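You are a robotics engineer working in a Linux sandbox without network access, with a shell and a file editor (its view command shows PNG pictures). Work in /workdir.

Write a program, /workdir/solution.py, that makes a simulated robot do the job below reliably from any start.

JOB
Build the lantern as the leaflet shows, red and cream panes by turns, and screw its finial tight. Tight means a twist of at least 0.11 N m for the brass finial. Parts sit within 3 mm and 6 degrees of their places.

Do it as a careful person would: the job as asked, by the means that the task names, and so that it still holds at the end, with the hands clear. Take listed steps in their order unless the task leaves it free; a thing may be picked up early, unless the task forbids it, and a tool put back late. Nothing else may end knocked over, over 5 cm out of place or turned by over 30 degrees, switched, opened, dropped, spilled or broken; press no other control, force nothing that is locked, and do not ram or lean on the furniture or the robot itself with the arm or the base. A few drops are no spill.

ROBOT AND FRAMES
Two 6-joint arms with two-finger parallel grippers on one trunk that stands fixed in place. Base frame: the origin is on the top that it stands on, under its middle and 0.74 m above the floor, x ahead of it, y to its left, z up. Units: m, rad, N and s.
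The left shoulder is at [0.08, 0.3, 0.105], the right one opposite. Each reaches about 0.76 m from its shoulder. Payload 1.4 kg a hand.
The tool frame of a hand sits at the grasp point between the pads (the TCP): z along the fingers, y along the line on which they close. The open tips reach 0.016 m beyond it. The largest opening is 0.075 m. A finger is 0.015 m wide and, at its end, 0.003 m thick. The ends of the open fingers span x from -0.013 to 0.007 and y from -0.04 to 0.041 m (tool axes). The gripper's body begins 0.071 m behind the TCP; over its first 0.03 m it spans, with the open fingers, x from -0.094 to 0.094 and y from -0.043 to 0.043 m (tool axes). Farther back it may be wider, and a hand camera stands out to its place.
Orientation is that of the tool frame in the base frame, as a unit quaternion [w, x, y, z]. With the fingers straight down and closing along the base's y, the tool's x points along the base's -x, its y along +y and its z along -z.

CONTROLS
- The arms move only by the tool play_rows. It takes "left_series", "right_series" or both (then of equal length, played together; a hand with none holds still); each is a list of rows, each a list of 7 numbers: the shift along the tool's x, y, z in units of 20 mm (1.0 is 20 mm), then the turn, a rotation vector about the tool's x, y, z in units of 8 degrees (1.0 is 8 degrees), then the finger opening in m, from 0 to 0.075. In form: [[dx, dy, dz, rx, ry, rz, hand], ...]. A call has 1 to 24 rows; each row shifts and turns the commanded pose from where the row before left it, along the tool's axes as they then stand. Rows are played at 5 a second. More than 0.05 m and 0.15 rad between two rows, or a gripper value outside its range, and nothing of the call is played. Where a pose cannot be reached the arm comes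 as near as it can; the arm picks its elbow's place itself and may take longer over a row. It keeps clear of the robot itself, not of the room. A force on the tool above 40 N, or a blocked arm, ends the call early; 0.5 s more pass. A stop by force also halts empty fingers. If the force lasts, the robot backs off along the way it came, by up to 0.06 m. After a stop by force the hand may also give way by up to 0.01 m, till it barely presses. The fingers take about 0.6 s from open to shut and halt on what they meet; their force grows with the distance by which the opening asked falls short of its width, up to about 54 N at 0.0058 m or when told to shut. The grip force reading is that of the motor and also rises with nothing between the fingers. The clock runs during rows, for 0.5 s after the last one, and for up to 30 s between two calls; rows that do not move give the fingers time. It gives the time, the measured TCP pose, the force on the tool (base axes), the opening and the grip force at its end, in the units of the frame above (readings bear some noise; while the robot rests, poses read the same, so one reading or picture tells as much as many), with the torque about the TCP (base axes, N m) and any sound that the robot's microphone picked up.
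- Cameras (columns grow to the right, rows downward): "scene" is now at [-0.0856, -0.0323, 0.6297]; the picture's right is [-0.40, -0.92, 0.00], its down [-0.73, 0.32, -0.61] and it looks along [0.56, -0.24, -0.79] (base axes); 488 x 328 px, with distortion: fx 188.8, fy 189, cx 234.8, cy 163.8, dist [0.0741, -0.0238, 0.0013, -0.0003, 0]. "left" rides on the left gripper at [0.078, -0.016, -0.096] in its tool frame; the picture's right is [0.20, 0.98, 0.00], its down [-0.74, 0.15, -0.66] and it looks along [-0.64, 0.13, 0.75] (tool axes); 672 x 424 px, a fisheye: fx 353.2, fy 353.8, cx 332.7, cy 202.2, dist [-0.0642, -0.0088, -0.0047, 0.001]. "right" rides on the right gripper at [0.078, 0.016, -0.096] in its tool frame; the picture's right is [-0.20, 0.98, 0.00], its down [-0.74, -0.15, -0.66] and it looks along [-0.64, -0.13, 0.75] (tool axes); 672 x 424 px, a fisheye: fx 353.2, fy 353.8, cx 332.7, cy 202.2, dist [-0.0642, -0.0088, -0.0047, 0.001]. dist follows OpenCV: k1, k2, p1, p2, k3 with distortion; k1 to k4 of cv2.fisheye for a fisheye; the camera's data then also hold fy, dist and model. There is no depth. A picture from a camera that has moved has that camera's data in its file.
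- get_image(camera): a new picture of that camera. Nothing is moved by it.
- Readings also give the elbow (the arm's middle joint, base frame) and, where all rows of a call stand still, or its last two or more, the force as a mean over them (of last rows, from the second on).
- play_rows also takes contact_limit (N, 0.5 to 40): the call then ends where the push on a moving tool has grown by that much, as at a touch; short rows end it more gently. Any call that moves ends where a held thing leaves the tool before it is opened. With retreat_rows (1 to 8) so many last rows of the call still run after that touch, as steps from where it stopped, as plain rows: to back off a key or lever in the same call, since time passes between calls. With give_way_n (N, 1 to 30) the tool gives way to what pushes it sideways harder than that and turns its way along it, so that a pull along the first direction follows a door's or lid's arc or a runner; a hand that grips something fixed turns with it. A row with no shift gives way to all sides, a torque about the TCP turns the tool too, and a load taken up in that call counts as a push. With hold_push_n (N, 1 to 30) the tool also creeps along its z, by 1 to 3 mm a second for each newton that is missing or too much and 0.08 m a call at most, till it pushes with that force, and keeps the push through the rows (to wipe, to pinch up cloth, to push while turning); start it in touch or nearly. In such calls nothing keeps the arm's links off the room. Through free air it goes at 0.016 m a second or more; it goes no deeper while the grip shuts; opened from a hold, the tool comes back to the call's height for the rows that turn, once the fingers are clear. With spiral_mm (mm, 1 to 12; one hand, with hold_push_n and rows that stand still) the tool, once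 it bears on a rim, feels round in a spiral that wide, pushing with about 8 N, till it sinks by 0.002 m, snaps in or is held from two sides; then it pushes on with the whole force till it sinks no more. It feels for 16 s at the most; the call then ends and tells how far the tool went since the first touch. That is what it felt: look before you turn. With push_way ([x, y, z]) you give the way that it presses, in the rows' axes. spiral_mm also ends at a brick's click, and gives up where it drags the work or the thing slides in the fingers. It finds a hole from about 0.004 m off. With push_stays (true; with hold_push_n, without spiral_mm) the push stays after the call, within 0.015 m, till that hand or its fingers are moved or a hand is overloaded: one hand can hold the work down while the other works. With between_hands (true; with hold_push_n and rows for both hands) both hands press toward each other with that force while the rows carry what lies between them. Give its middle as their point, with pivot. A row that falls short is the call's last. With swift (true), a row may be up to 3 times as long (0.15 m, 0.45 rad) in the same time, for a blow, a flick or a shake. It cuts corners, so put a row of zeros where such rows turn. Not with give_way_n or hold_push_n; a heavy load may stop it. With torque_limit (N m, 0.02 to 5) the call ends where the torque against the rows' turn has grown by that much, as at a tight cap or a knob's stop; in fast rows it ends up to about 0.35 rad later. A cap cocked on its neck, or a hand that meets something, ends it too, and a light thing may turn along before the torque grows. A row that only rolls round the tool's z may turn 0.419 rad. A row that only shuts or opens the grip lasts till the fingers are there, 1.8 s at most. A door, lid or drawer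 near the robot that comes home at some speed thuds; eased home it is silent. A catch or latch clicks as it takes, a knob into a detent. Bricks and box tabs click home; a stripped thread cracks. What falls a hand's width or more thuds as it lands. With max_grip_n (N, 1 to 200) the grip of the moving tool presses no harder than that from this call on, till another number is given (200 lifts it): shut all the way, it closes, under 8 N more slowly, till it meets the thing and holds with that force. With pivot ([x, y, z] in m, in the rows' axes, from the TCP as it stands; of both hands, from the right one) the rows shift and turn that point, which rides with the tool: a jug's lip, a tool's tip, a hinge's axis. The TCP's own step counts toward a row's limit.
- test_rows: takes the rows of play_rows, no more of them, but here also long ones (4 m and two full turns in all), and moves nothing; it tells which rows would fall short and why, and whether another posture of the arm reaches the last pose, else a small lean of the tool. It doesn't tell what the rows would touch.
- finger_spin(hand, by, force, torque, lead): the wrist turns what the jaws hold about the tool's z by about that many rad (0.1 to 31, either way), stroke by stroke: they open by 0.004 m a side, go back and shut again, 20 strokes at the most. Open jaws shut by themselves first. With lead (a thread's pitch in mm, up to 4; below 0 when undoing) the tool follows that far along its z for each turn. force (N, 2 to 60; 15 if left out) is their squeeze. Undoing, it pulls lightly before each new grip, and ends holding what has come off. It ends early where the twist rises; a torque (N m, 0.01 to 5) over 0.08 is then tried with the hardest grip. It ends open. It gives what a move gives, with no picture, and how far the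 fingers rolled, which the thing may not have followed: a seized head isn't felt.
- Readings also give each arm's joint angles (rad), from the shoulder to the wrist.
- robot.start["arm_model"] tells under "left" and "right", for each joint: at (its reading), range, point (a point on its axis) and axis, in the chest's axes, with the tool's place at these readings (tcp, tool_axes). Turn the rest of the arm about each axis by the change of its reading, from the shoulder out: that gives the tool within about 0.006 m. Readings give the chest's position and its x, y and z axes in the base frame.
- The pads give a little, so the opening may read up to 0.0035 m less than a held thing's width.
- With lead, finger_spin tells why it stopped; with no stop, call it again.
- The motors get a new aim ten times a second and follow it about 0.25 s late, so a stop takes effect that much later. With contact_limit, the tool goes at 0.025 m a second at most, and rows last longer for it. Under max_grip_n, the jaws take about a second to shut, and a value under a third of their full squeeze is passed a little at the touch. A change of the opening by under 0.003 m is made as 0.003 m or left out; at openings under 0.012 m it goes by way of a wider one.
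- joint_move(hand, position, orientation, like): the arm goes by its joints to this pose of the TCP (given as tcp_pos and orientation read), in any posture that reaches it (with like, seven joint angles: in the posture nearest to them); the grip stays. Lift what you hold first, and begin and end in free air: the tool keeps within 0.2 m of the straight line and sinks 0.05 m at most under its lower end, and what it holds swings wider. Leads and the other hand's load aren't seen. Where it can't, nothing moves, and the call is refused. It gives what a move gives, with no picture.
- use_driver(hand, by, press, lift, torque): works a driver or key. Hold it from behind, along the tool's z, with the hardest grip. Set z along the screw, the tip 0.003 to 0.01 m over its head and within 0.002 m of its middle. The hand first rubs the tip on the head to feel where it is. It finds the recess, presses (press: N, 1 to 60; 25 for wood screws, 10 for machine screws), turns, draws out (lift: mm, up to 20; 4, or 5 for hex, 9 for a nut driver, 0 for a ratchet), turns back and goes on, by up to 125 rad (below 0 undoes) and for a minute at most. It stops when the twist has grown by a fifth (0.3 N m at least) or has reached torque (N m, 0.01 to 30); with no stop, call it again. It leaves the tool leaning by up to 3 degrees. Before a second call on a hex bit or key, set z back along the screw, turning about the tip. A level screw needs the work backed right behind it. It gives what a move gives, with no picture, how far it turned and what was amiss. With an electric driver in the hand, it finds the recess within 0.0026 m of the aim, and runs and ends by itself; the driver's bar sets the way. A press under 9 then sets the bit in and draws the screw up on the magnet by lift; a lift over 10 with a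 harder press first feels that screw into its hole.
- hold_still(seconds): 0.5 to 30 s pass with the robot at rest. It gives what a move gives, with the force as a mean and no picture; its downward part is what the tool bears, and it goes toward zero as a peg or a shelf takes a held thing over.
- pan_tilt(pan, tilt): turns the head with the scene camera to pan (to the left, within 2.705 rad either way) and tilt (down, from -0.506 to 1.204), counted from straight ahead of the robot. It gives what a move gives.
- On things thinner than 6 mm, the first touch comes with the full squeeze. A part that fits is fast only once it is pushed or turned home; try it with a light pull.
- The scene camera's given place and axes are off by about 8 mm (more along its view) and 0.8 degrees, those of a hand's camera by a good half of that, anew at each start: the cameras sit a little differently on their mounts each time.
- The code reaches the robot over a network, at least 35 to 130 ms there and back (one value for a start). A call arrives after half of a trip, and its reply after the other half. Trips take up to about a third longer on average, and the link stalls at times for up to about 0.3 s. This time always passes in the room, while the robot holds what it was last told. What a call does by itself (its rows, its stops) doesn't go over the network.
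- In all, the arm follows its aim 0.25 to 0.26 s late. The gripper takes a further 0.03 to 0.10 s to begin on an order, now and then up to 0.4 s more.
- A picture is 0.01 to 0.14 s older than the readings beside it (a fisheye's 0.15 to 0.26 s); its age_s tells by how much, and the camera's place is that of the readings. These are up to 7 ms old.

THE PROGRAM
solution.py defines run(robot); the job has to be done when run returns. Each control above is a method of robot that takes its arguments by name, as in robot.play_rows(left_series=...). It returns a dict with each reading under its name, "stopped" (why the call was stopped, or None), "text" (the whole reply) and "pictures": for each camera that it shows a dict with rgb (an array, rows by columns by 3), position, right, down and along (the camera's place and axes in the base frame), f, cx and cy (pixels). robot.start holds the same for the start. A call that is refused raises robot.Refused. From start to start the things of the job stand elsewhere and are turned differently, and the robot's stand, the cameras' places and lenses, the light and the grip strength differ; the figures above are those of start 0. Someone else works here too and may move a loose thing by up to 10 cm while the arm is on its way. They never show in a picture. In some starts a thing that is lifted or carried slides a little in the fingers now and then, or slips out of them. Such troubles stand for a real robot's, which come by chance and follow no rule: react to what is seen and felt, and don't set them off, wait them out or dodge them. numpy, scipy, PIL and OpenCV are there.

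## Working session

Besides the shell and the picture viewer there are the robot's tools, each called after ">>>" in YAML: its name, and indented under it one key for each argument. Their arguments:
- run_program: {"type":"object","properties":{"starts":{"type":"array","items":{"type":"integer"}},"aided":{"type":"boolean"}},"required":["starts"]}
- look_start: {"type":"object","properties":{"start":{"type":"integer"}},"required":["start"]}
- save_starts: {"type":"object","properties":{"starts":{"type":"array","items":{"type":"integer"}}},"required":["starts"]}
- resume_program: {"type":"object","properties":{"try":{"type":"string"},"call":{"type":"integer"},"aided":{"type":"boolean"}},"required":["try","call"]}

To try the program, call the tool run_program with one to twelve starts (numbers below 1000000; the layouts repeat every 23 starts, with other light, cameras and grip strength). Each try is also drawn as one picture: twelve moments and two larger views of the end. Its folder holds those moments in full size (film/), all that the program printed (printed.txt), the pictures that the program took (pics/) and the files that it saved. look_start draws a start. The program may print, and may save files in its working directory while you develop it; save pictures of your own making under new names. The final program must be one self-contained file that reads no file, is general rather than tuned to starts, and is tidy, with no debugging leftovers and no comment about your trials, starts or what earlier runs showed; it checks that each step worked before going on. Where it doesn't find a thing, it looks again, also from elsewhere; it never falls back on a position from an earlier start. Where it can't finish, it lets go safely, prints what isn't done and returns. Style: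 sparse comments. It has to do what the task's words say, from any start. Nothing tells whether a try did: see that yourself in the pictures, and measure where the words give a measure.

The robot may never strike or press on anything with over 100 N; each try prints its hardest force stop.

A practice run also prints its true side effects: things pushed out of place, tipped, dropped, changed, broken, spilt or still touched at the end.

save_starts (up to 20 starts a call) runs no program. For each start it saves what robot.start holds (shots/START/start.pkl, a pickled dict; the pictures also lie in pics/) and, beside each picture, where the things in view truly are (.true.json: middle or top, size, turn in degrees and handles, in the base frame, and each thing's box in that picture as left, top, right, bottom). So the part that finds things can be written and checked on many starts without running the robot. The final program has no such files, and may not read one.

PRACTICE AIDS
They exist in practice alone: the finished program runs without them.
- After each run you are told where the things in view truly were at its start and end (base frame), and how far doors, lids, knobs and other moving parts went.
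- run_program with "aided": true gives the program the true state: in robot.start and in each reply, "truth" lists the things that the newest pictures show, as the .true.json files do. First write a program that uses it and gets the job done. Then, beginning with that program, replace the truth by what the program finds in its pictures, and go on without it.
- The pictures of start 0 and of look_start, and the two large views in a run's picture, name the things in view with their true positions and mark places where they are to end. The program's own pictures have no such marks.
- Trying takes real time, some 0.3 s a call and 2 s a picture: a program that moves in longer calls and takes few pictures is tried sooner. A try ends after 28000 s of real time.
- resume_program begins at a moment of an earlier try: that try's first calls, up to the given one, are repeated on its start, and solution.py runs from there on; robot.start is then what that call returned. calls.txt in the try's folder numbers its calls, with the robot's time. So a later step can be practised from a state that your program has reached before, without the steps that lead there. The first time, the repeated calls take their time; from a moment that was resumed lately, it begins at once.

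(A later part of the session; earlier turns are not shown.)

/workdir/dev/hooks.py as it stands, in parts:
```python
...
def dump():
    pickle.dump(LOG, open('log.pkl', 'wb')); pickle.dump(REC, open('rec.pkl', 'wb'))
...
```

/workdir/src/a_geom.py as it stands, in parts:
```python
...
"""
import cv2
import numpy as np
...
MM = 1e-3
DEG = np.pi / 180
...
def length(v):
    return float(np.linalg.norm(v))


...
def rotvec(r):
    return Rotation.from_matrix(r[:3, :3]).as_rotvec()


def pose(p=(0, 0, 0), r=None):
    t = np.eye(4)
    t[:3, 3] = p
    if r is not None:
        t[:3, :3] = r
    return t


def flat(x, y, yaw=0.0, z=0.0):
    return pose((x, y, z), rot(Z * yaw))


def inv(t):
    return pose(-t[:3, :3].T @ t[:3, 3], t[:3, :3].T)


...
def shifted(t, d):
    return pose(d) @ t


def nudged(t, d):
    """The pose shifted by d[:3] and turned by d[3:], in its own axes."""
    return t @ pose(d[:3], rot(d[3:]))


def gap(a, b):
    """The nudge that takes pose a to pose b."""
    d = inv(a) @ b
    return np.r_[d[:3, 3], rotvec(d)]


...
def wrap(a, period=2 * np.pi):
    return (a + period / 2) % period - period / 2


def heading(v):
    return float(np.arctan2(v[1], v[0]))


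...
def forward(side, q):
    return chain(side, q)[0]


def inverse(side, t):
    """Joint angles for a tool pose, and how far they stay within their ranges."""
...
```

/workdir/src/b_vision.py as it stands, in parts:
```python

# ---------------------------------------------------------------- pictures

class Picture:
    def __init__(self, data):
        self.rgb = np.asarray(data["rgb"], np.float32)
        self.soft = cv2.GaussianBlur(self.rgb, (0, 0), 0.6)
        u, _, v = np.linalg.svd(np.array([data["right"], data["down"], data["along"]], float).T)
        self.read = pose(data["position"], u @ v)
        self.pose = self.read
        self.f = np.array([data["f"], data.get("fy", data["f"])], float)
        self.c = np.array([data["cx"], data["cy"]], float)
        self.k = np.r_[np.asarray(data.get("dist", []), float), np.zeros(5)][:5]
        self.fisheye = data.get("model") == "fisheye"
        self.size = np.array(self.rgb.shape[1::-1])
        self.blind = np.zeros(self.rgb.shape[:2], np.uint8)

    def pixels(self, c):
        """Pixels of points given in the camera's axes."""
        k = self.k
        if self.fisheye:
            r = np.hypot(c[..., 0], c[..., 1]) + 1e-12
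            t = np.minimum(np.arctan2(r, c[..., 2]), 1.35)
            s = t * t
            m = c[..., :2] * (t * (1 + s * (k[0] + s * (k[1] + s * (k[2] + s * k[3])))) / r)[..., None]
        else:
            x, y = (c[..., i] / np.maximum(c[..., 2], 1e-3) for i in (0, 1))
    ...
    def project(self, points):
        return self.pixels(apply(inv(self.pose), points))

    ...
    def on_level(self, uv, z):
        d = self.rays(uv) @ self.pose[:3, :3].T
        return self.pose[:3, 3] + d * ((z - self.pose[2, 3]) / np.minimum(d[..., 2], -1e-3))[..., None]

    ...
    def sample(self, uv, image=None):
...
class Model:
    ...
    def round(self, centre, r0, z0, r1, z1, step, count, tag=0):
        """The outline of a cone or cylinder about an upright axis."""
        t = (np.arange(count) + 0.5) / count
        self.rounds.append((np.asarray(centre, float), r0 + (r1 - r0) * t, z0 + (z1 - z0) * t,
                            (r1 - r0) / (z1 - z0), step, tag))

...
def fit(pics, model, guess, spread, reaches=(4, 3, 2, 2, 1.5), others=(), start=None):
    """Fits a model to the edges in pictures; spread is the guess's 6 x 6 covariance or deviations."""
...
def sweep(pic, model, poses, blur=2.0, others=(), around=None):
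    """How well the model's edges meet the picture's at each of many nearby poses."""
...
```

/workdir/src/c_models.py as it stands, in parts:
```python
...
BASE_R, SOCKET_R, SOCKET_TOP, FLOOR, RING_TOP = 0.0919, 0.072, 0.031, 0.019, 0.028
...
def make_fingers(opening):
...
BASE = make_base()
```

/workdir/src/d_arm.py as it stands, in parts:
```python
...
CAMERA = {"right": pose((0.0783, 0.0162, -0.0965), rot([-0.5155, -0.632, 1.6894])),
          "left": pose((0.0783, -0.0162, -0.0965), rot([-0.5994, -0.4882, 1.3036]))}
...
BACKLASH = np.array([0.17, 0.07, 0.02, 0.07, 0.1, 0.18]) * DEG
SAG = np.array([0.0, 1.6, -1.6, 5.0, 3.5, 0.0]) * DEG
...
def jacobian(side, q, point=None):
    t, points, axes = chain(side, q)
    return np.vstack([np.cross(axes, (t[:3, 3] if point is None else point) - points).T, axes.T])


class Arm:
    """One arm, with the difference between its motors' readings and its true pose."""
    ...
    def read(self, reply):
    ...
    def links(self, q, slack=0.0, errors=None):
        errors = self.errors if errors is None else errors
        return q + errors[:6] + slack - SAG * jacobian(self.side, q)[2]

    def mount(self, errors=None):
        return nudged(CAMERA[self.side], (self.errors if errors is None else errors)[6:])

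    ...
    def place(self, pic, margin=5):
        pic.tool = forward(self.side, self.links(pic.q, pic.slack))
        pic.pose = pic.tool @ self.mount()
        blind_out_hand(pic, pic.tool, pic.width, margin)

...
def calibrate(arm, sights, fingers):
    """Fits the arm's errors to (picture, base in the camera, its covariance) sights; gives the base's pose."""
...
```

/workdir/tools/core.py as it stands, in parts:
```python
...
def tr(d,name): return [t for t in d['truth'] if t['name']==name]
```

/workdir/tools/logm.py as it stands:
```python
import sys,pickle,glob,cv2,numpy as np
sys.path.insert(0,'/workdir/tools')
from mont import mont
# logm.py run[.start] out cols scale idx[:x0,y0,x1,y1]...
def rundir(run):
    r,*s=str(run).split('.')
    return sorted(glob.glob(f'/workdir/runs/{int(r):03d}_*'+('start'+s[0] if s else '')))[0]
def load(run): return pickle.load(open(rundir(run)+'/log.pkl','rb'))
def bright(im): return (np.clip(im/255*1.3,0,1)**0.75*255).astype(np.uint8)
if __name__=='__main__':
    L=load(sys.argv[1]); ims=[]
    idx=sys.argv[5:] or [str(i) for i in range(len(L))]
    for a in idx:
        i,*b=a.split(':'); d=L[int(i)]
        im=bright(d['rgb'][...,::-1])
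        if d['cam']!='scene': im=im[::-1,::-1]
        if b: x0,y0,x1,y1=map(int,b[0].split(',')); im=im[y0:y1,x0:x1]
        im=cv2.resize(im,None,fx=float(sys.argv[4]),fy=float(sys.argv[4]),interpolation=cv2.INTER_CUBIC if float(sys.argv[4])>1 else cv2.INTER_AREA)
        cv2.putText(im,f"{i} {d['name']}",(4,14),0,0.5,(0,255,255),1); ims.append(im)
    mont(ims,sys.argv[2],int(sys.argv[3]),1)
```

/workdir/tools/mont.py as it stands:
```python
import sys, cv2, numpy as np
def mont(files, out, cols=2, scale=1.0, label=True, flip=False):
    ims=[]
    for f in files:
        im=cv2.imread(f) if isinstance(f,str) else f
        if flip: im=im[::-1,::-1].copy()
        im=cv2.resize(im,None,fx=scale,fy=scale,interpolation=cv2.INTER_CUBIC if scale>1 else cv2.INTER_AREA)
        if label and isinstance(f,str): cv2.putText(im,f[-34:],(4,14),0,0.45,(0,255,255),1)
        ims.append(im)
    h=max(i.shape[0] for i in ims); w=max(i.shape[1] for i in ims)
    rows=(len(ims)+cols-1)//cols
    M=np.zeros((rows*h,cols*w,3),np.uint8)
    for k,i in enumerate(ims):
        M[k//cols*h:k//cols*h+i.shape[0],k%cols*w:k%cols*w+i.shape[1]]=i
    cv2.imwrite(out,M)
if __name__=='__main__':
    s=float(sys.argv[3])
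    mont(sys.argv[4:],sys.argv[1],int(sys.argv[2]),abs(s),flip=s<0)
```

View /workdir/view/a.png

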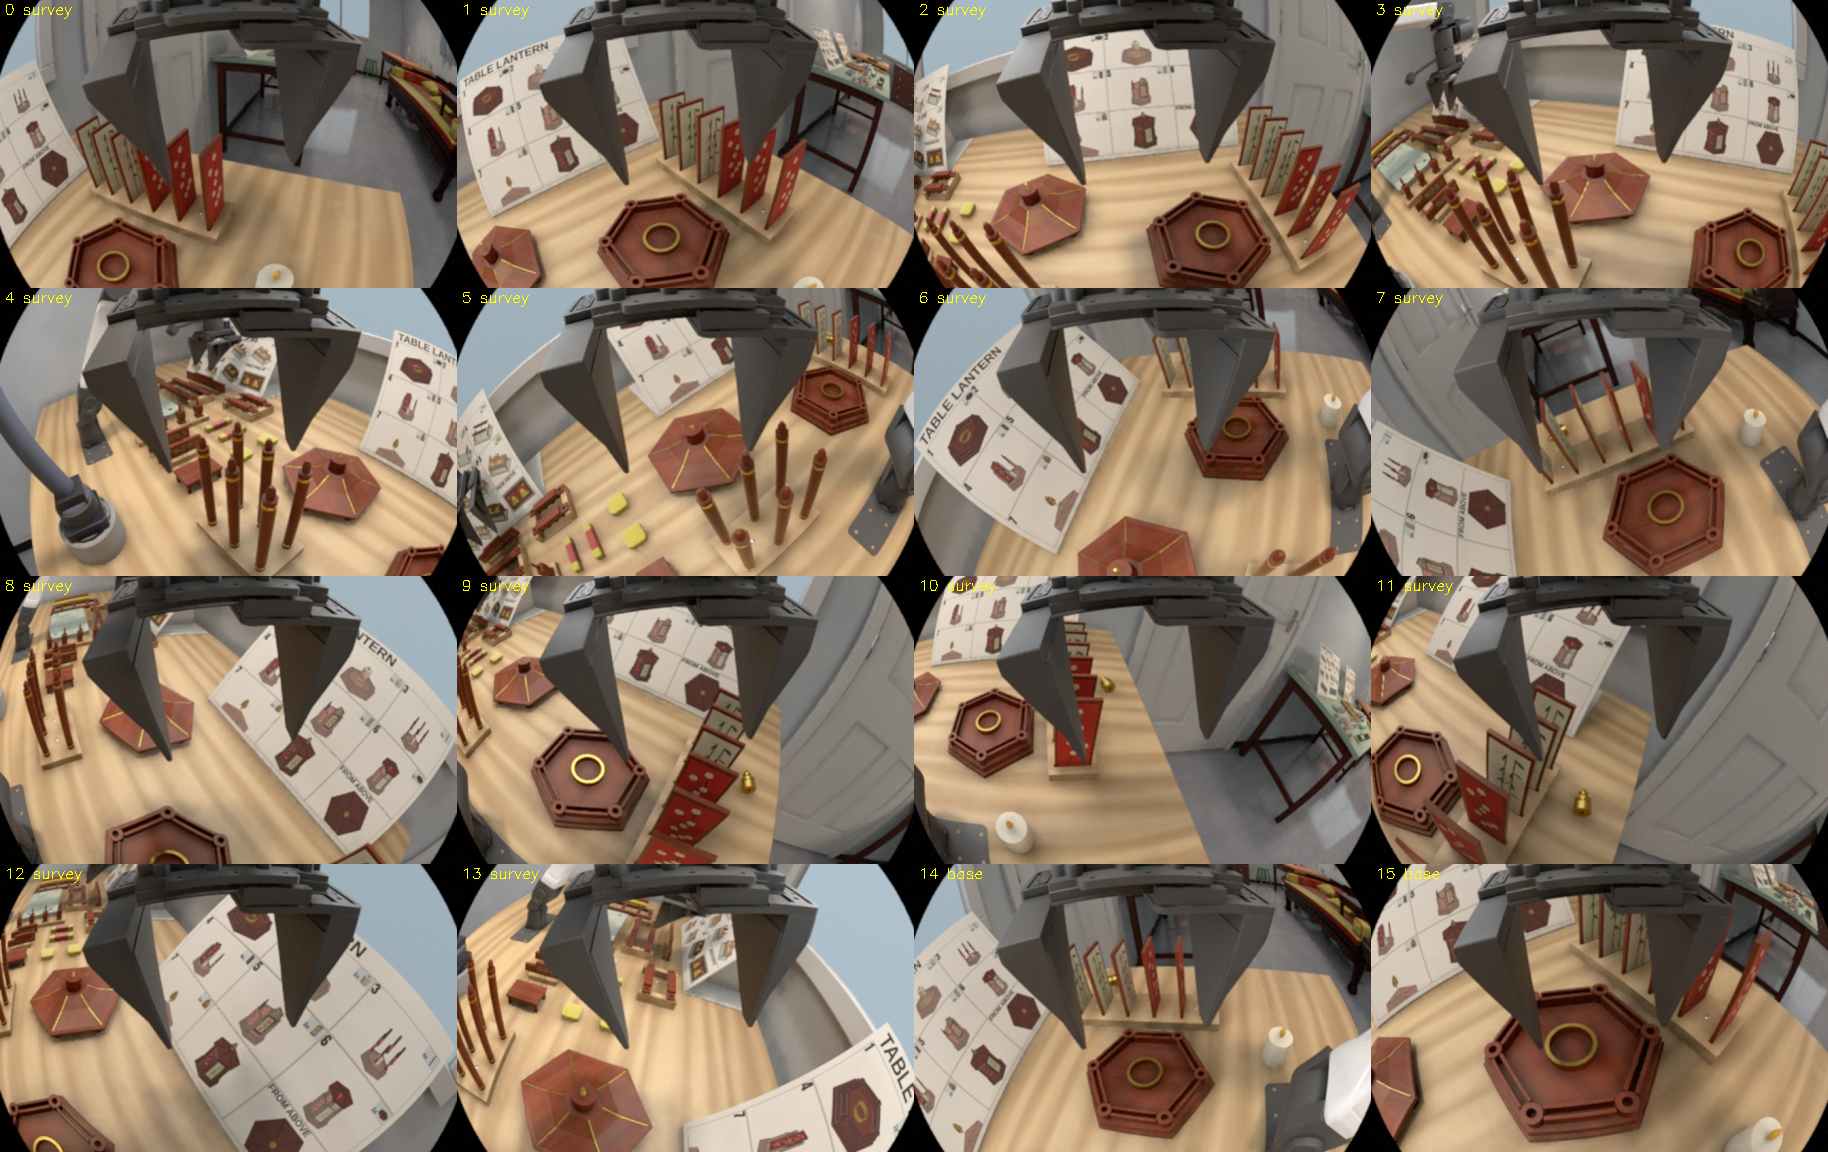

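```bash
cd /workdir; python3 - <<'E'
s=open('src/b_vision.py').read()
s=s.replace('''        self.blind = np.zeros(self.rgb.shape[:2], np.uint8)

''','''        self.blind = np.zeros(self.rgb.shape[:2], np.uint8)
        self.tints = {}

    def tint(self, name):
        """How much each pixel looks like a material, from 0 to 1."""
        if name not in self.tints:
            r, g, b = np.moveaxis(np.log(self.soft + 4), -1, 0)
            self.tints[name] = TINTS[name](r - g, g - b, self.soft.max(2)).astype(np.float32)
        return self.tints[name]

''')
s=s.replace('''# ---------------------------------------------------------------- pictures
''','''# ---------------------------------------------------------------- pictures

def ramp(x, low, high):
    return np.clip((x - low) / (high - low), 0, 1)


# By the log of red over green, the log of green over blue, and the brightness.
TINTS = {
    "wood": lambda u, v, b: ramp(u - v, 0.05, 0.25),
    "brass": lambda u, v, b: ramp(v - u, 0.3, 0.55) * ramp(b, 20, 35),
    "white": lambda u, v, b: ramp(u + v, 0.34, 0.24) * ramp(b, 45, 70),
    "red": lambda u, v, b: ramp(u - v, 0.55, 0.8),
}

''')
open('src/b_vision.py','w').write(s)
E
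cat > src/e_find.py <<'E'


# ---------------------------------------------------------------- finding the parts

def blobs(pic, tint, least):
    mask = ((pic.tint(tint) > 0.5) & (pic.blind == 0)).astype(np.uint8)
    _, _, stats, centres = cv2.connectedComponentsWithStats(mask)
    return [(c, s) for c, s in zip(centres[1:], stats[1:]) if s[4] >= least]


def spot_base(pic):
    """Finds the base by its brass ring, in a picture whose pose may be degrees off."""
    eye, best = pic.pose[:3, 3], None
    for centre, (_, _, w, h, area) in blobs(pic, "brass", 60):
        p = pic.on_level(centre, RING_TOP)
        size = max(w, h) / pic.f[0] * length(p - eye)
        if not 0.034 < size < 0.07 or area > 0.62 * w * h or pic.sample(centre[None], pic.tint("wood"))[0] < 0.5:
            continue
        poses = [flat(0, 0, yaw) @ pose(-Z * RING_TOP) for yaw in np.arange(0, 60, 3) * DEG]
        poses = [shifted(t, eye + (p - eye) * k) for k in np.arange(0.85, 1.16, 0.025) for t in poses]
        scores = np.concatenate([sweep(pic, BASE, poses[k::20], 3.0) for k in range(20)])
        k = int(scores.argmax())
        guess = poses[k % 13 * 20 + k // 13]
        f = fit(pic, BASE, guess, [0.012] * 3 + [0.06] * 3, (8, 6, 5, 4, 3, 3, 2, 2, 1.5))
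        if f.seen > 150 and f.match > 0.6 and (best is None or f.match > best.match):
            best = f
    return best


def sight(pic, f):
    return pic, inv(pic.pose) @ f.pose, np.linalg.inv(f.info / 4 + np.eye(6))


def same_turn(t, like, period=60 * DEG):
    """The pose of a symmetric part, numbered the way that is nearest to another."""
    d = heading((inv(like) @ t)[:3, 0])
    return t @ flat(0, 0, wrap(d, period) - d)


def camera_on_hand(pics):
    """The camera's pose in the tool's axes, as the fingers in pictures of the open hand show it."""
    views = []
    for pic in pics:
        view = copy.copy(pic)
        view.pose, view.blind = inv(pic.tool) @ pic.pose, np.zeros_like(pic.blind)
        views.append(view)
    model = make_fingers(pics[0].width)
    steps = np.arange(-15, 15.1, 1.5) * MM
    poses = [pose(views[0].pose[:3, :3] @ (a, b, c)) for a in steps for b in steps for c in (-0.01, 0, 0.01)]
    start = poses[int(sum(sweep(v, model, poses, 3.0, around=np.eye(4)) for v in views).argmax())]
    f = fit(views, model, np.eye(4), [0.006] * 3 + [0.012] * 3, (8, 6, 5, 4, 3, 2, 2), start=start)
    return [inv(f.pose) @ views[0].pose] if f.match > 0.4 else []
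E
sed -i 's/^import cv2/import copy\n\nimport cv2/' src/a_geom.py
cat >> tools/core.py <<'E'
class _R: pass
def offline_arm(side='right'):
    r=_R(); r.start={side+'_joint angles':[0,.4,0,1.3,1.3,1.5,0],side+'_contact_force':[0]*3,side+'_torque':[0]*3,side+'_gripper_width':.075}
    return Arm(r,side)
def picof(a,d,margin=5,own=False):
    if own: a.errors=d['errors']
    pic=Picture(d); pic.q,pic.slack,pic.width=d['q'],d.get('slack',0),d['g']; pic.d=d; a.place(pic,margin); return pic
E
cd tools; cat > t10.py <<'E'
from core import *
import time
out={}
for n in (0,11,15,17,2,16):
    L=load(f'10.{n}'); a=offline_arm(); pics=[picof(a,d,18) for d in L]
    t0=time.time(); fing=camera_on_hand(pics[:6]); t1=time.time()
    fs=[spot_base(p) for p in pics]; t2=time.time()
    ref=[f for f in fs if f][0].pose
    for f in fs:
        if f: f.pose=same_turn(f.pose,ref); 
    S=[sight(p,fit(p,BASE,f.pose,[.005]*3+[.02]*3,(2,1.5))) for p,f in zip(pics,fs) if f and p.d['name']=='survey']
    B=calibrate(a,S,fing); print(n,'fingers',gap(CAMERA['right'],fing[0])/[MM,MM,MM,DEG,DEG,DEG],[round(f.match,2) if f else 0 for f in fs],round(t1-t0,1),round(t2-t1,1),round(time.time()-t2,1))
    for it in range(2):
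        print('  err',np.round(a.errors/np.r_[[DEG]*6,[MM]*3,[DEG]*3],2),np.round(B[:3,3]/MM,1),np.round(rotvec(B)/DEG,2),[t['centre'] for d in L for t in tr(d,'lantern base')][0])
        S=[];E=[]
        for p in pics:
            a.place(p); f=fit(p,BASE,B,[.006]*3+[.02]*3,(8,6,4,3,2,2,1.5))
            if f.seen>120 and f.match>0.6: S.append(sight(p,f)); E.append(np.r_[(f.pose-B)[:3,3]/MM,gap(B,f.pose)[3:]/DEG])
        E=np.array(E); print('  ',len(S),'rms',np.sqrt((E**2).mean(0)).round(2),'max',np.abs(E).max(0).round(1))
        B=calibrate(a,S,fing)
    out[n]=(a.errors,B)
pickle.dump(out,open('/workdir/view/cal10.pkl','wb'))
E
python3 t10.py
```

```text
0 fingers [-7.7882 -4.403  -6.3583 -0.4448 -0.2565 -0.4184] [0, 0, 0, 0, 0, 0, 0.93, 0, 0, 0, 0, 0, 0, 0.91, 0.81, 0.81, 0, 0, 0, 0, 0.89, 0, 0.85, 0.85, 0.85] 0.3 2.4 0.2
  err [ 0.   -0.41  0.76  2.24  0.47 -1.82 -7.69 -4.26 -6.22  0.07 -0.22 -0.31] [ 362.5 -176.2   -1.3] [ 0.08  0.03 57.88] [0.372, -0.174, 0.016]
   23 rms [1.66 2.08 1.52 0.29 0.51 0.24] max [3.  6.1 5.4 0.6 0.9 0.6]
  err [ 0.   -0.27  0.46  2.91  0.25 -2.49 -7.8  -1.82 -7.76  0.14 -0.24 -0.23] [ 359.1 -175.8    1.6] [ 0.36  0.08 58.52] [0.372, -0.174, 0.016]
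   21 rms [0.81 0.79 0.61 0.19 0.19 0.24] max [2.  1.7 1.7 0.5 0.6 0.6]
11 fingers [ 1.0552 -5.8925 -3.8284 -0.6483 -0.2343  0.2212] [0, 0.96, 0.93, 0.95, 0, 0, 0, 0.94, 0.91, 0, 0, 0, 0, 0, 0, 0.86, 0] 0.3 2.0 0.4
  err [ 0.    0.23 -0.93  1.02  0.59 -3.01  1.09 -4.85 -2.93 -0.36 -0.01  0.02] [ 231.5 -318.5    2.2] [ 0.25  0.5  14.87] [0.232, -0.317, 0.016]
   15 rms [1.65 0.86 0.67 0.18 0.32 0.24] max [4.  2.1 2.2 0.4 0.7 0.5]
  err [-0.    0.2  -0.07  0.17  0.98 -2.93  1.02 -4.61 -2.7  -0.13 -0.    0.09] [ 231.5 -320.5   -1.7] [-0.02  0.79 14.63] [0.232, -0.317, 0.016]
   15 rms [1.02 0.7  0.32 0.15 0.24 0.21] max [3.  1.1 0.8 0.3 0.5 0.4]
15 fingers [  3.3988  -5.2639 -10.1345  -0.2309  -1.0686   0.5879] [0.87, 0.85, 0.85, 0.84, 0, 0, 0, 0.87, 0, 0.83, 0.71, 0, 0, 0, 0.82, 0.83, 0.84, 0, 0.81] 0.3 2.7 0.5
  err [-0.   -0.37 -0.72 -1.84  1.49 -1.93  2.92 -4.45 -9.03  0.24 -0.63  0.45] [ 270.5 -399.3    0.6] [-0.39 -0.09  0.33] [0.258, -0.394, 0.016]
   17 rms [1.45 0.92 0.72 0.25 0.31 0.28] max [2.8 2.4 2.1 0.5 0.6 0.7]
  err [ -0.    -0.19  -0.66  -1.96   1.54  -2.06   2.76  -4.15 -10.01   0.08  -0.72   0.46] [ 269.9 -400.3    1.1] [-0.56  0.09  0.33] [0.258, -0.394, 0.016]
   17 rms [1.26 0.88 0.51 0.23 0.27 0.28] max [3.1 2.1 1.  0.5 0.5 0.7]
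17 fingers [ 1.0566 -0.6397 -2.3387 -0.6919 -0.0459 -0.0949] [0, 0, 0.88, 0, 0, 0.89, 0, 0, 0.85, 0, 0, 0, 0, 0, 0, 0.86, 0, 0, 0.87, 0] 0.3 2.5 0.3
  err [ 0.   -0.72  0.13  0.68 -0.66  5.07  0.36 -0.05 -1.81 -0.46 -0.53  0.3 ] [ 242.5 -159.9    0.8] [ 0.21  0.41 31.85] [0.249, -0.163, 0.016]
   13 rms [3.18 1.75 1.39 0.45 0.2  0.6 ] max [6.4 3.7 2.8 0.8 0.4 1.3]
  err [-0.   -0.12  0.37  0.13 -0.09  6.19  1.3   0.96 -1.74 -0.32 -0.03  0.25] [ 247.4 -158.9   -0.8] [ 0.32  0.74 30.93] [0.249, -0.163, 0.016]
   15 rms [1.89 1.63 0.51 0.16 0.38 0.56] max [4.5 4.5 1.3 0.4 1.2 1.3]
2 fingers [-2.8488 -2.6313 -0.6131 -0.5925 -0.3778  0.1191] [0, 0, 0, 0, 0, 0, 0, 0, 0.77, 0, 0, 0, 0.85, 0, 0, 0, 0, 0, 0, 0.86, 0.86, 0.9, 0] 0.3 1.7 0.1
  err [-0.   -0.68 -0.85 -2.33 -1.99  0.81 -2.72 -2.52 -0.58 -0.55 -0.3   0.04] [ 421.4 -200.6    1.2] [-0.01  0.1  22.86] [0.409, -0.203, 0.016]
   14 rms [1.6  2.47 2.61 0.44 0.5  0.55] max [4.2 4.5 5.4 0.8 1.  1.3]
  err [ 0.   -0.11 -0.89 -2.73 -2.69  0.43 -3.08 -0.84 -0.9  -0.12 -0.28  0.32] [ 422.5 -196.1    0.9] [ 0.4   0.13 23.29] [0.409, -0.203, 0.016]
   19 rms [2.37 2.16 1.39 0.22 0.44 0.5 ] max [5.6 4.8 3.7 0.7 0.9 1.1]
16 fingers [ 1.3404 -3.5946  2.7892 -0.2752 -0.0278  0.1675] [0, 0, 0, 0, 0, 0, 0.9, 0, 0, 0, 0, 0, 0, 0, 0, 0, 0, 0, 0, 0, 0.9, 0.89, 0, 0.9, 0] 0.3 1.6 0.1
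  err [-0.   -1.14 -0.57 -2.68 -0.17 -0.08  1.25 -3.53  2.77 -0.12  0.09  0.21] [ 407.2 -203.3    2. ] [ 0.02  0.17 45.34] [0.395, -0.203, 0.016]
   18 rms [3.39 4.08 2.01 0.38 0.6  0.77] max [7.9 8.6 4.1 0.9 1.3 1.4]
  err [ 0.    0.38 -0.21 -3.89 -0.49 -1.64  0.6  -1.67  1.61  0.05  0.11  0.54] [ 411.6 -201.7   -4.1] [ 0.48  0.53 46.18] [0.395, -0.203, 0.016]
   21 rms [2.1  2.41 1.21 0.27 0.43 0.63] max [5.2 7.2 2.8 0.6 1.2 1.5]
```

```bash
cd /workdir/tools; cat > t11.py <<'E'
from core import *
cal=pickle.load(open('/workdir/view/cal10.pkl','rb'))
for n in (0,11,15,17,2,16):
    L=load(f'10.{n}'); a=offline_arm(); a.errors,B=cal[n]; pics=[picof(a,d,8) for d in L]; S=[]
    for p in pics:
        f=fit(p,BASE,B,[.006]*3+[.02]*3,(8,6,4,3,2,2,1.5))
        if f.seen>120 and f.match>0.6: S.append(sight(p,f))
    D=np.array([inverse('right',p.read@inv(CAMERA['right']))[0]-p.q for p,_,_ in S])/DEG
    print(n,'q(pic)-q rms',np.sqrt((D**2).mean(0)).round(2),np.abs(D).max(0).round(2))
    W=[np.linalg.inv(np.linalg.cholesky(c + np.diag([0.5 * MM] * 3 + [0.12 * DEG] * 3) ** 2)) for _,_,c in S]
    for usepic in (0,1):
      Q=[inverse('right',p.read@inv(CAMERA['right']))[0] if usepic else p.q for p,_,_ in S]; G=[jacobian('right',q)[2] for q in Q]
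      for free in ((),('sag',),('back',),('sag','back'),('sag','back','scale')):
        def res(x,raw=False):
            P=dict(zip(free,x[18:].reshape(-1,6))); o=[]
            for (p,seen,_),w,q,g in zip(S,W,Q,G):
                l=q+x[:6]+p.slack*(1+P.get('back',0)*100)-(SAG+P.get('sag',0)*3)*g+P.get('scale',0)*(q-np.mean(Q,0))
                e=gap(inv(forward('right',l)@nudged(CAMERA['right'],x[6:12]))@nudged(B,x[12:18]),seen); o.append(e if raw else w@e)
            return np.array(o) if raw else np.r_[np.concatenate(o),x/0.05]
        s=least_squares(res,np.r_[a.errors,np.zeros(6+6*len(free))],x_scale=.01); o=res(s.x,True)
        print('  ',usepic,free,'chi %.2f'%np.sqrt((s.fun**2).sum()/len(S)/6),(o.std(0)/[MM,MM,MM,DEG,DEG,DEG]).round(2),*[(k,np.round((SAG+v*3)/DEG if k=='sag' else BACKLASH*(1+100*v)/DEG if k=='back' else v/DEG,2)) for k,v in zip(free,s.x[18:].reshape(-1,6))] if len(free)==2 else '')
E
python3 t11.py
```

```text
0 q(pic)-q rms [0.13 0.18 0.18 0.09 0.11 0.21] [0.28 0.26 0.35 0.27 0.31 0.39]
   0 () chi 0.98 [0.78 0.74 0.58 0.18 0.2  0.23]
   0 ('sag',) chi 0.87 [0.66 0.57 0.54 0.18 0.18 0.22]
   0 ('back',) chi 0.85 [0.69 0.69 0.5  0.17 0.18 0.21]
   0 ('sag', 'back') chi 0.80 [0.62 0.55 0.48 0.17 0.17 0.21] ('sag', array([-0.  ,  0.37, -1.78,  4.07,  4.05,  1.41])) ('back', array([0.12, 0.03, 0.04, 0.07, 0.14, 0.18]))
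   0 ('sag', 'back', 'scale') chi 0.72 [0.6  0.54 0.48 0.14 0.16 0.17]
   1 () chi 1.26 [0.94 0.73 0.57 0.19 0.23 0.4 ]
   1 ('sag',) chi 1.10 [0.71 0.52 0.48 0.18 0.19 0.4 ]
   1 ('back',) chi 1.08 [0.84 0.61 0.55 0.18 0.21 0.33]
   1 ('sag', 'back') chi 0.99 [0.73 0.46 0.47 0.16 0.16 0.33] ('sag', array([ 0.  ,  0.54, -1.19,  4.72,  7.62, -0.74])) ('back', array([0.09, 0.03, 0.03, 0.06, 0.11, 0.31]))
   1 ('sag', 'back', 'scale') chi 0.88 [0.74 0.55 0.5  0.14 0.16 0.25]
11 q(pic)-q rms [0.16 0.08 0.1  0.07 0.05 0.12] [0.25 0.16 0.25 0.17 0.13 0.28]
   0 () chi 1.08 [1.03 0.65 0.29 0.17 0.22 0.2 ]
   0 ('sag',) chi 0.85 [0.73 0.48 0.3  0.14 0.19 0.18]
   0 ('back',) chi 0.93 [0.67 0.73 0.39 0.2  0.16 0.19]
   0 ('sag', 'back') chi 0.80 [0.61 0.54 0.36 0.16 0.17 0.18] ('sag', array([-0.  ,  0.3 , -0.06,  4.54, 12.09,  3.92])) ('back', array([ 0.18,  0.02, -0.03,  0.04,  0.09,  0.21]))
   0 ('sag', 'back', 'scale') chi 0.70 [0.49 0.45 0.39 0.14 0.12 0.17]
   1 () chi 1.32 [1.25 0.69 0.31 0.17 0.24 0.3 ]
   1 ('sag',) chi 1.09 [0.86 0.64 0.31 0.15 0.21 0.28]
   1 ('back',) chi 1.14 [0.85 0.82 0.4  0.2  0.2  0.27]
   1 ('sag', 'back') chi 1.02 [0.75 0.69 0.34 0.16 0.2  0.26] ('sag', array([-0.  ,  0.52, -0.83,  4.79, 12.16,  4.21])) ('back', array([ 0.23,  0.09, -0.05,  0.05,  0.13,  0.26]))
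   1 ('sag', 'back', 'scale') chi 0.89 [0.56 0.61 0.44 0.13 0.15 0.25]
15 q(pic)-q rms [0.26 0.16 0.11 0.07 0.08 0.15] [0.5  0.29 0.24 0.14 0.2  0.35]
   0 () chi 1.29 [1.22 0.86 0.54 0.21 0.25 0.28]
   0 ('sag',) chi 1.15 [0.99 0.76 0.43 0.22 0.25 0.26]
   0 ('back',) chi 1.10 [1.02 0.67 0.53 0.19 0.21 0.26]
   0 ('sag', 'back') chi 1.02 [0.93 0.57 0.44 0.19 0.21 0.25] ('sag', array([ 0.  , -0.22,  0.23,  3.35,  7.43,  6.14])) ('back', array([ 0.19, -0.07, -0.07,  0.07,  0.04,  0.21]))
   0 ('sag', 'back', 'scale') chi 0.97 [0.88 0.57 0.43 0.18 0.2  0.22]
   1 () chi 1.46 [1.33 0.96 0.59 0.24 0.26 0.32]
   1 ('sag',) chi 1.29 [1.07 0.85 0.45 0.25 0.25 0.3 ]
   1 ('back',) chi 1.26 [1.13 0.81 0.53 0.22 0.21 0.31]
   1 ('sag', 'back') chi 1.16 [1.03 0.73 0.43 0.22 0.21 0.29] ('sag', array([-0.  , -0.04,  0.27,  3.39,  8.62,  8.08])) ('back', array([ 0.17, -0.07, -0.07,  0.06,  0.05,  0.25]))
   1 ('sag', 'back', 'scale') chi 1.11 [0.98 0.71 0.42 0.2  0.21 0.26]
17 q(pic)-q rms [0.13 0.14 0.12 0.06 0.08 0.15] [0.26 0.25 0.2  0.12 0.18 0.26]
   0 () chi 1.97 [1.68 0.9  0.38 0.18 0.34 0.54]
   0 ('sag',) chi 1.88 [1.67 0.8  0.29 0.15 0.32 0.52]
   0 ('back',) chi 1.63 [1.62 0.74 0.57 0.15 0.29 0.44]
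   0 ('sag', 'back') chi 1.60 [1.62 0.71 0.49 0.18 0.28 0.44] ('sag', array([ 0.  ,  2.02, -3.66,  4.36,  3.77,  0.3 ])) ('back', array([ 0.19,  0.09, -0.04,  0.21,  0.2 ,  0.5 ]))
   0 ('sag', 'back', 'scale') chi 1.54 [1.58 0.65 0.54 0.17 0.27 0.43]
   1 () chi 2.03 [1.62 0.86 0.36 0.19 0.34 0.61]
   1 ('sag',) chi 1.92 [1.58 0.69 0.26 0.15 0.33 0.57]
   1 ('back',) chi 1.65 [1.51 0.76 0.61 0.16 0.29 0.48]
   1 ('sag', 'back') chi 1.61 [1.52 0.7  0.49 0.18 0.28 0.48] ('sag', array([ 0.  ,  2.46, -3.4 ,  4.63,  6.59,  1.07])) ('back', array([ 0.16,  0.1 , -0.05,  0.21,  0.16,  0.56]))
   1 ('sag', 'back', 'scale') chi 1.54 [1.48 0.64 0.54 0.17 0.26 0.46]
2 q(pic)-q rms [0.12 0.15 0.12 0.08 0.08 0.2 ] [0.27 0.22 0.22 0.2  0.16 0.43]
   0 () chi 2.04 [1.6  1.44 0.96 0.21 0.36 0.51]
   0 ('sag',) chi 1.50 [0.71 1.29 0.71 0.19 0.18 0.5 ]
   0 ('back',) chi 1.60 [1.28 1.22 0.75 0.22 0.28 0.39]
   0 ('sag', 'back') chi 1.31 [0.79 1.15 0.58 0.19 0.18 0.4 ] ('sag', array([-0.  ,  1.39, -4.94,  1.54,  7.1 , -2.92])) ('back', array([0.04, 0.04, 0.05, 0.05, 0.13, 0.33]))
   0 ('sag', 'back', 'scale') chi 1.12 [0.66 1.02 0.68 0.19 0.12 0.32]
   1 () chi 2.31 [1.75 1.53 1.1  0.22 0.38 0.65]
   1 ('sag',) chi 1.78 [0.82 1.42 0.85 0.2  0.22 0.65]
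   1 ('back',) chi 1.82 [1.42 1.36 0.92 0.25 0.3  0.46]
   1 ('sag', 'back') chi 1.52 [0.94 1.27 0.73 0.21 0.2  0.48] ('sag', array([-0.  ,  1.41, -6.18,  2.28,  7.52, -2.06])) ('back', array([0.01, 0.06, 0.05, 0.08, 0.13, 0.43]))
   1 ('sag', 'back', 'scale') chi 1.27 [0.74 1.11 0.84 0.21 0.12 0.38]
16 q(pic)-q rms [0.09 0.16 0.19 0.08 0.09 0.15] [0.22 0.25 0.34 0.16 0.24 0.36]
   0 () chi 2.31 [1.75 1.54 1.02 0.24 0.4  0.6 ]
   0 ('sag',) chi 1.98 [1.34 1.33 0.72 0.25 0.29 0.59]
   0 ('back',) chi 1.83 [1.46 1.31 0.75 0.23 0.35 0.45]
   0 ('sag', 'back') chi 1.66 [1.31 1.14 0.54 0.23 0.27 0.44] ('sag', array([ 0.  ,  0.34, -1.21,  5.31, 11.05, -4.32])) ('back', array([-0.  , -0.07, -0.06,  0.08,  0.14,  0.44]))
   0 ('sag', 'back', 'scale') chi 1.50 [1.22 1.06 0.55 0.23 0.19 0.37]
   1 () chi 2.69 [1.88 1.78 1.12 0.29 0.44 0.75]
   1 ('sag',) chi 2.32 [1.42 1.54 0.71 0.31 0.31 0.74]
   1 ('back',) chi 2.09 [1.53 1.54 0.85 0.27 0.39 0.54]
   1 ('sag', 'back') chi 1.90 [1.36 1.36 0.6  0.27 0.29 0.53] ('sag', array([-0.  ,  0.26, -1.32,  5.6 , 12.15, -8.4 ])) ('back', array([-0.03, -0.06, -0.05,  0.1 ,  0.16,  0.55]))
   1 ('sag', 'back', 'scale') chi 1.72 [1.3  1.24 0.6  0.27 0.2  0.44]
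```

```bash
cd /workdir/tools; cat > t12.py <<'E'
from core import *
cal=pickle.load(open('/workdir/view/cal10.pkl','rb'))
for n in (16,17):
    L=load(f'10.{n}'); R=pickle.load(open(rundir(f'10.{n}')+'/rec.pkl','rb')); a=offline_arm(); a.errors,B=cal[n]; pics=[picof(a,d,8) for d in L]; S=[]
    for i,p in enumerate(pics):
        f=fit(p,BASE,B,[.006]*3+[.02]*3,(8,6,4,3,2,2,1.5))
        if f.seen>120 and f.match>0.6:
            tool=B@inv(inv(p.pose)@f.pose)@inv(a.mount()); e=inverse('right',tool)[0]-a.links(p.q,p.slack); k=p.d['rec']-1
            print('%2d %.2f %3d'%(i,f.match,f.seen),'e',np.round(e/DEG,1),'q',np.round(p.q/DEG),'dq',np.round((p.q-R[k-1]['q'])/DEG),'lag',np.round((R[k]['aim']-p.q)/DEG,1),p.d['age_s'])
E
python3 t12.py
```

```text
 1 0.84 444 e [-0.6  0.1  0.5 -0.4 -0.6 -0.8] q [-30. -26. 109.  84.  89.  -2.] dq [30.  1.  1. -0. -1. -2.] lag [ 0.  -0.1  0.1  1.4  0.3  0.9] 0.211
 2 0.80 385 e [-0.3 -0.3  0.3 -0.2 -0.5 -0.1] q [ -0. -28. 109.  85.  90.  -1.] dq [29. -2. -0.  1.  1.  1.] lag [ 0.6  0.1 -1.6  0.8  1.   1.4] 0.225
 3 0.87 403 e [-0.2 -0.2  0.3  0.1 -0.3 -0.2] q [ 31. -27. 108.  85.  90.   1.] dq [31.  1. -0.  0.  0.  1.] lag [-0.4  0.7 -1.2 -0.4  0.8  0.3] 0.239
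 4 0.86 460 e [ 0.8 -0.4  0.3  0.2  0.4  0.2] q [ 60. -28. 108.  85.  90.  -2.] dq [29. -1.  0. -0. -0. -2.] lag [ 0.5  0.4 -1.4 -0.9  1.   0.7] 0.22
 5 0.84 348 e [-0.2 -0.2  0.4 -0.5  0.2 -0.7] q [ 43. -14. 100.  79.  87.  69.] dq [-17.  14.  -8.  -6.  -3.  70.] lag [-0.2  0.9 -1.6 -0.8 -1.   1.3] 0.225
 6 0.90 393 e [-0.6 -0.3  0.4 -0.5 -0.3  0. ] q [  8. -13. 100.  79.  87.  71.] dq [-35.   0.  -1.  -1.   0.   2.] lag [-0.3 -0.2 -1.1  0.5 -1.  -0.9] 0.239
 8 0.85 310 e [ 0.4 -0.4  0.6 -0.3  0.2  1. ] q [ -4. -13.  99.  80.  93. -69.] dq [  24.    1.   -1.    1.    6. -137.] lag [ 0.4  0.5 -0.4  0.4  1.  -1.3] 0.235
10 0.65 251 e [-1.1  0.6  0.4 -0.2 -0.5 -0.6] q [-74. -13. 101.  78.  93. -69.] dq [-36.   1.   1.  -1.  -1.  -1.] lag [-0.   0.6 -2.3 -0.1 -0.9 -0.6] 0.23
11 0.63 279 e [-0.5 -0.3  0.7 -0.4 -0.7 -0. ] q [-42.  10.  79.  72.  92. -73.] dq [ 32.  23. -22.  -7.  -1.  -4.] lag [-0.1  0.6 -1.6 -0.5 -0.2 -0.9] 0.211
12 0.88 353 e [ 0.2 -0.5  0.8 -0.7 -0.3 -0.1] q [ -7.  10.  78.  72.  92. -74.] dq [35.  0. -2.  0.  0. -1.] lag [-0.1 -1.5 -0.   0.7  1.   0.5] 0.225
13 0.96 167 e [ 0.3 -1.5  1.6 -1.3 -0.   0.4] q [ 28.   9.  80.  72.  92. -73.] dq [35. -1.  2. -0.  0.  1.] lag [-0.1 -0.3  0.1 -0.7  1.   0.8] 0.23
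14 0.86 461 e [-0.1 -0.3  0.2 -0.1  0.1 -0.4] q [ 19. -11.  96.  81.  90.  -0.] dq [ -9. -20.  17.   9.  -2.  73.] lag [-0.5 -0.7  0.9  0.8 -0.9  1.1] 0.221
15 0.84 462 e [-0.  -0.2  0.3 -0.2  0.3  1.1] q [ -5. -15. 100.  83.  75. -51.] dq [-24.  -4.   3.   2. -16. -50.] lag [-0.5 -0.2  0.4  1.2 -1.3 -1.8] 0.225
16 0.83 463 e [-0.1 -0.3  0.5 -0.2 -0.2 -1. ] q [ 41. -11.  97.  82. 105.  50.] dq [ 46.   4.  -3.  -1.  31. 101.] lag [ 0.6  0.9 -1.7 -0.4  1.3  2.1] 0.216
17 0.85 461 e [-0.3 -0.1  0.3 -0.2  0.6  1.1] q [ -8. -10.  99.  83.  68. -10.] dq [-48.   1.   2.   1. -37. -60.] lag [ 0.1  0.4  0.4  1.3 -1.6 -1.3] 0.22
18 0.86 460 e [ 0.  -0.2  0.2  0.2 -0.5 -0.1] q [ 47. -14. 101.  84. 112.  12.] dq [54. -5.  3.  1. 44. 22.] lag [ 0.1 -0.2  0.3  1.2  1.6  1.2] 0.211
19 0.84 457 e [-0.  -0.5  0.7 -0.4  0.7  1. ] q [ 14.   1.  89.  83.  89. -54.] dq [-33.  15. -13.  -1. -23. -65.] lag [ 0.1  0.7 -1.2 -0.7 -1.1 -1.4] 0.216
20 0.90 457 e [-0.2 -0.4  0.4 -0.3 -0.1 -0.8] q [20.  5. 84. 83. 91. 54.] dq [  7.   4.  -5.   0.   1. 107.] lag [ 0.4  0.9 -1.4  0.9  0.8  1.6] 0.231
21 0.89 397 e [ 0.   0.1 -0.2  0.5  0.1  0. ] q [18. 19. 87. 74. 90. -0.] dq [ 2.  2. 19. -8.  0. -1.] lag [-0.1  1.4  0.1 -0.9 -0.8 -0.5] 0.236
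22 0.91 376 e [ 0.1  0.  -0.  -0.4  0.   0.6] q [ 24.  32.  76.  87.  96. -23.] dq [  6.  12. -12.  13.   6. -22.] lag [ 0.2  1.4 -1.4  1.1  1.2 -1.2] 0.24
23 0.91 344 e [-0.   0.  -0.2  0.   0.2 -0.4] q [11. 32. 75. 87. 84. 23.] dq [-13.   1.  -1.   1. -11.  45.] lag [-0.1  0.9 -0.8  0.5 -1.1  1.4] 0.221
24 0.88 404 e [ 0.   0.2 -0.4  0.7  0.   0.4] q [ 18.   6. 105.  54.  90.   0.] dq [  7. -26.  31. -33.   6. -22.] lag [ 0.3 -1.   0.8 -1.2  0.9 -1.3] 0.235
 2 0.88 246 e [-0.3 -0.6  0.4 -0.1 -0.2 -0.1] q [ -0. -27. 108.  85.  89.   0.] dq [30. -1. -0.  0. -1.  0.] lag [ 0.6 -0.6  0.2  0.8  0.5  0.9] 0.249
 3 0.85 442 e [ 0.1 -0.3  0.2 -0.1 -0.2  0. ] q [ 30. -27. 109.  85.  90.  -1.] dq [30.  1.  1. -0.  1. -1.] lag [0.2 0.7 0.4 0.3 0.6 0.8] 0.233
 4 0.82 436 e [ 0.4  0.1 -0.1 -0.   0.3  0.4] q [ 60. -28. 108.  85.  89.  -0.] dq [30. -1. -0.  0. -1.  1.] lag [ 0.5 -0.2 -1.4  0.7 -0.1  1.2] 0.25
 5 0.89 420 e [-0.  -0.4  0.4 -0.2  0.  -0.7] q [ 44. -14. 100.  79.  87.  68.] dq [-16.  14.  -8.  -6.  -2.  69.] lag [-0.4  0.9 -1.3 -0.9 -0.8  1.4] 0.23
 6 0.83 218 e [-0.4 -0.3  0.2 -0.1 -0.2  0. ] q [  8. -14.  99.  79.  87.  69.] dq [-36.   0.  -1.   0.  -0.   1.] lag [ 0.5 -0.  -0.5 -0.2 -0.7  0.5] 0.247
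 8 0.83 386 e [-0.1 -0.6  0.4 -0.2  0.1  1.2] q [ -4. -13.  99.  79.  93. -69.] dq [  22.    1.   -0.    0.    6. -138.] lag [ 0.8  0.5 -0.8 -0.2  1.  -0.9] 0.24
 9 0.76 356 e [-0.6 -0.5  0.2  0.2 -0.  -0.3] q [-39. -14. 100.  79.  94. -69.] dq [-35.  -1.   0.   0.   1.  -0.] lag [ 0.4 -0.5  0.9 -1.1  0.2  0.1] 0.243
12 0.82 252 e [-0.  -0.7  0.9 -0.5 -0.1  0.2] q [ -7.  10.  78.  72.  93. -73.] dq [35.  1. -1.  0.  0.  0.] lag [ 0.1 -0.7 -0.3  0.9  0.8  0.8] 0.225
13 0.92 307 e [ 0.  -0.5  0.6 -0.4 -0.   0.1] q [ 28.   9.  80.  72.  92. -73.] dq [35. -1.  2.  0. -0. -1.] lag [ 0.1 -0.9  0.1  0.7  1.  -0.5] 0.251
14 0.86 435 e [ 0.1 -0.3  0.1  0.   0.4 -0.2] q [ 34. -24. 108.  87.  90. -49.] dq [  7. -34.  29.  15.  -3.  24.] lag [ 0.3 -0.1  0.7  1.  -0.5  1. ] 0.243
15 0.87 444 e [ 0.   0.1  0.1  0.  -0.1 -1.1] q [ 41. -19. 105.  86.  90.  50.] dq [ 7.  5. -3. -1.  1. 99.] lag [ 0.6  0.5 -1.  -1.1  0.7  1.5] 0.234
16 0.92 367 e [-0.2  0.4 -0.2  0.9 -0.  -0.1] q [ 41.  -4. 114.  71.  90.  -0.] dq [  5.   4.  18. -10.  -0.  -1.] lag [ 0.2  1.   0.7 -1.4 -0.6 -0.6] 0.241
17 0.92 380 e [-0.   0.4 -0.1 -0.4 -0.2  0.8] q [ 49.   8. 108.  78.  96. -21.] dq [  8.  12.  -6.   7.   6. -20.] lag [ 0.3  0.9 -1.   1.   0.7 -1. ] 0.224
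18 0.86 283 e [-0.2  0.4 -0.3  0.1  0.2 -0.7] q [ 32.   8. 109.  78.  84.  21.] dq [-17.   0.   0.   0. -11.  41.] lag [-0.2 -0.  -0.4  0.8 -0.7  1.2] 0.239
19 0.87 377 e [-0.  -0.  -0.1  0.5 -0.1  0.4] q [ 41. -18. 127.  57.  90.   0.] dq [  9. -27.  19. -21.   6. -21.] lag [ 0.4 -0.7  1.  -1.5  0.8 -0.9] 0.241
```

```bash
cd /workdir/tools; cat > t13.py <<'E'
from core import *
cal=pickle.load(open('/workdir/view/cal10.pkl','rb')); ims=[]
for n,i in ((16,1),(16,3),(16,12),(2,3),(0,8),(15,5),(15,10),(17,4),(11,10)):
    L=load(f'10.{n}'); a=offline_arm(); a.errors,B=cal[n]; p=picof(a,L[i],8)
    t=np.dstack([p.tint('white'),p.tint('brass'),np.maximum(p.tint('wood')*.5,p.tint('red'))]); 
    im=(t*255).astype(np.uint8); im[p.blind>0]//=3; ims.append(im[::-1,::-1].copy())
    u=p.project(B[:3,3]+Z*.028)
    for c,s in blobs(p,'brass',20):
        if length(c-u)<30: print(n,i,u,c,s,max(s[2:4])/p.f[0]*length(B[:3,3]-p.pose[:3,3]),p.sample(c[None],p.tint('wood')))
mont(ims,'/workdir/view/a.png',3,0.9)
E
python3 t13.py
```

```text
16 12 [535.7377 193.2766] [528.     175.8947] [516 173  26  11  38] 0.02848855950446551 [0.]
16 12 [535.7377 193.2766] [520.9667 195.8333] [518 189  10  14  30] 0.015339993579327582 [0.1046]
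16 12 [535.7377 193.2766] [542.6429 199.8095] [529 189  25  16  42] 0.027392845677370683 [1.]
0 8 [417.608 227.358] [415.4234 214.0631] [398 210  38  11 111] 0.04463420848400645 [0.]
0 8 [417.608 227.358] [415.314  232.4628] [399 222  36  17 121] 0.042285039616427156 [1.]
15 5 [120.893  275.1969] [129.8163 266.2041] [123 262  13  11  49] 0.01753608518116246 [0.]
15 5 [120.893  275.1969] [109.5111 275.2444] [106 267  11  16  45] 0.021582874069123032 [0.]
15 10 [562.3408 211.9647] [559.9495 197.9697] [545 194  32  15  99] 0.037815302081141956 [0.]
15 10 [562.3408 211.9647] [564.0583 215.3833] [546 201  33  23 120] 0.03899703027117764 [1.]
17 4 [234.845 113.525] [236.9287 109.1152] [212  92  49  38 547] 0.04742778447227042 [0.995]
11 10 [608.2508 192.612 ] [607.2188 177.4375] [598 175  22   8  32] 0.02597193127598646 [0.]
11 10 [608.2508 192.612 ] [601.1667 203.2917] [596 198  13   8  24] 0.015347050299446543 [0.3419]
```

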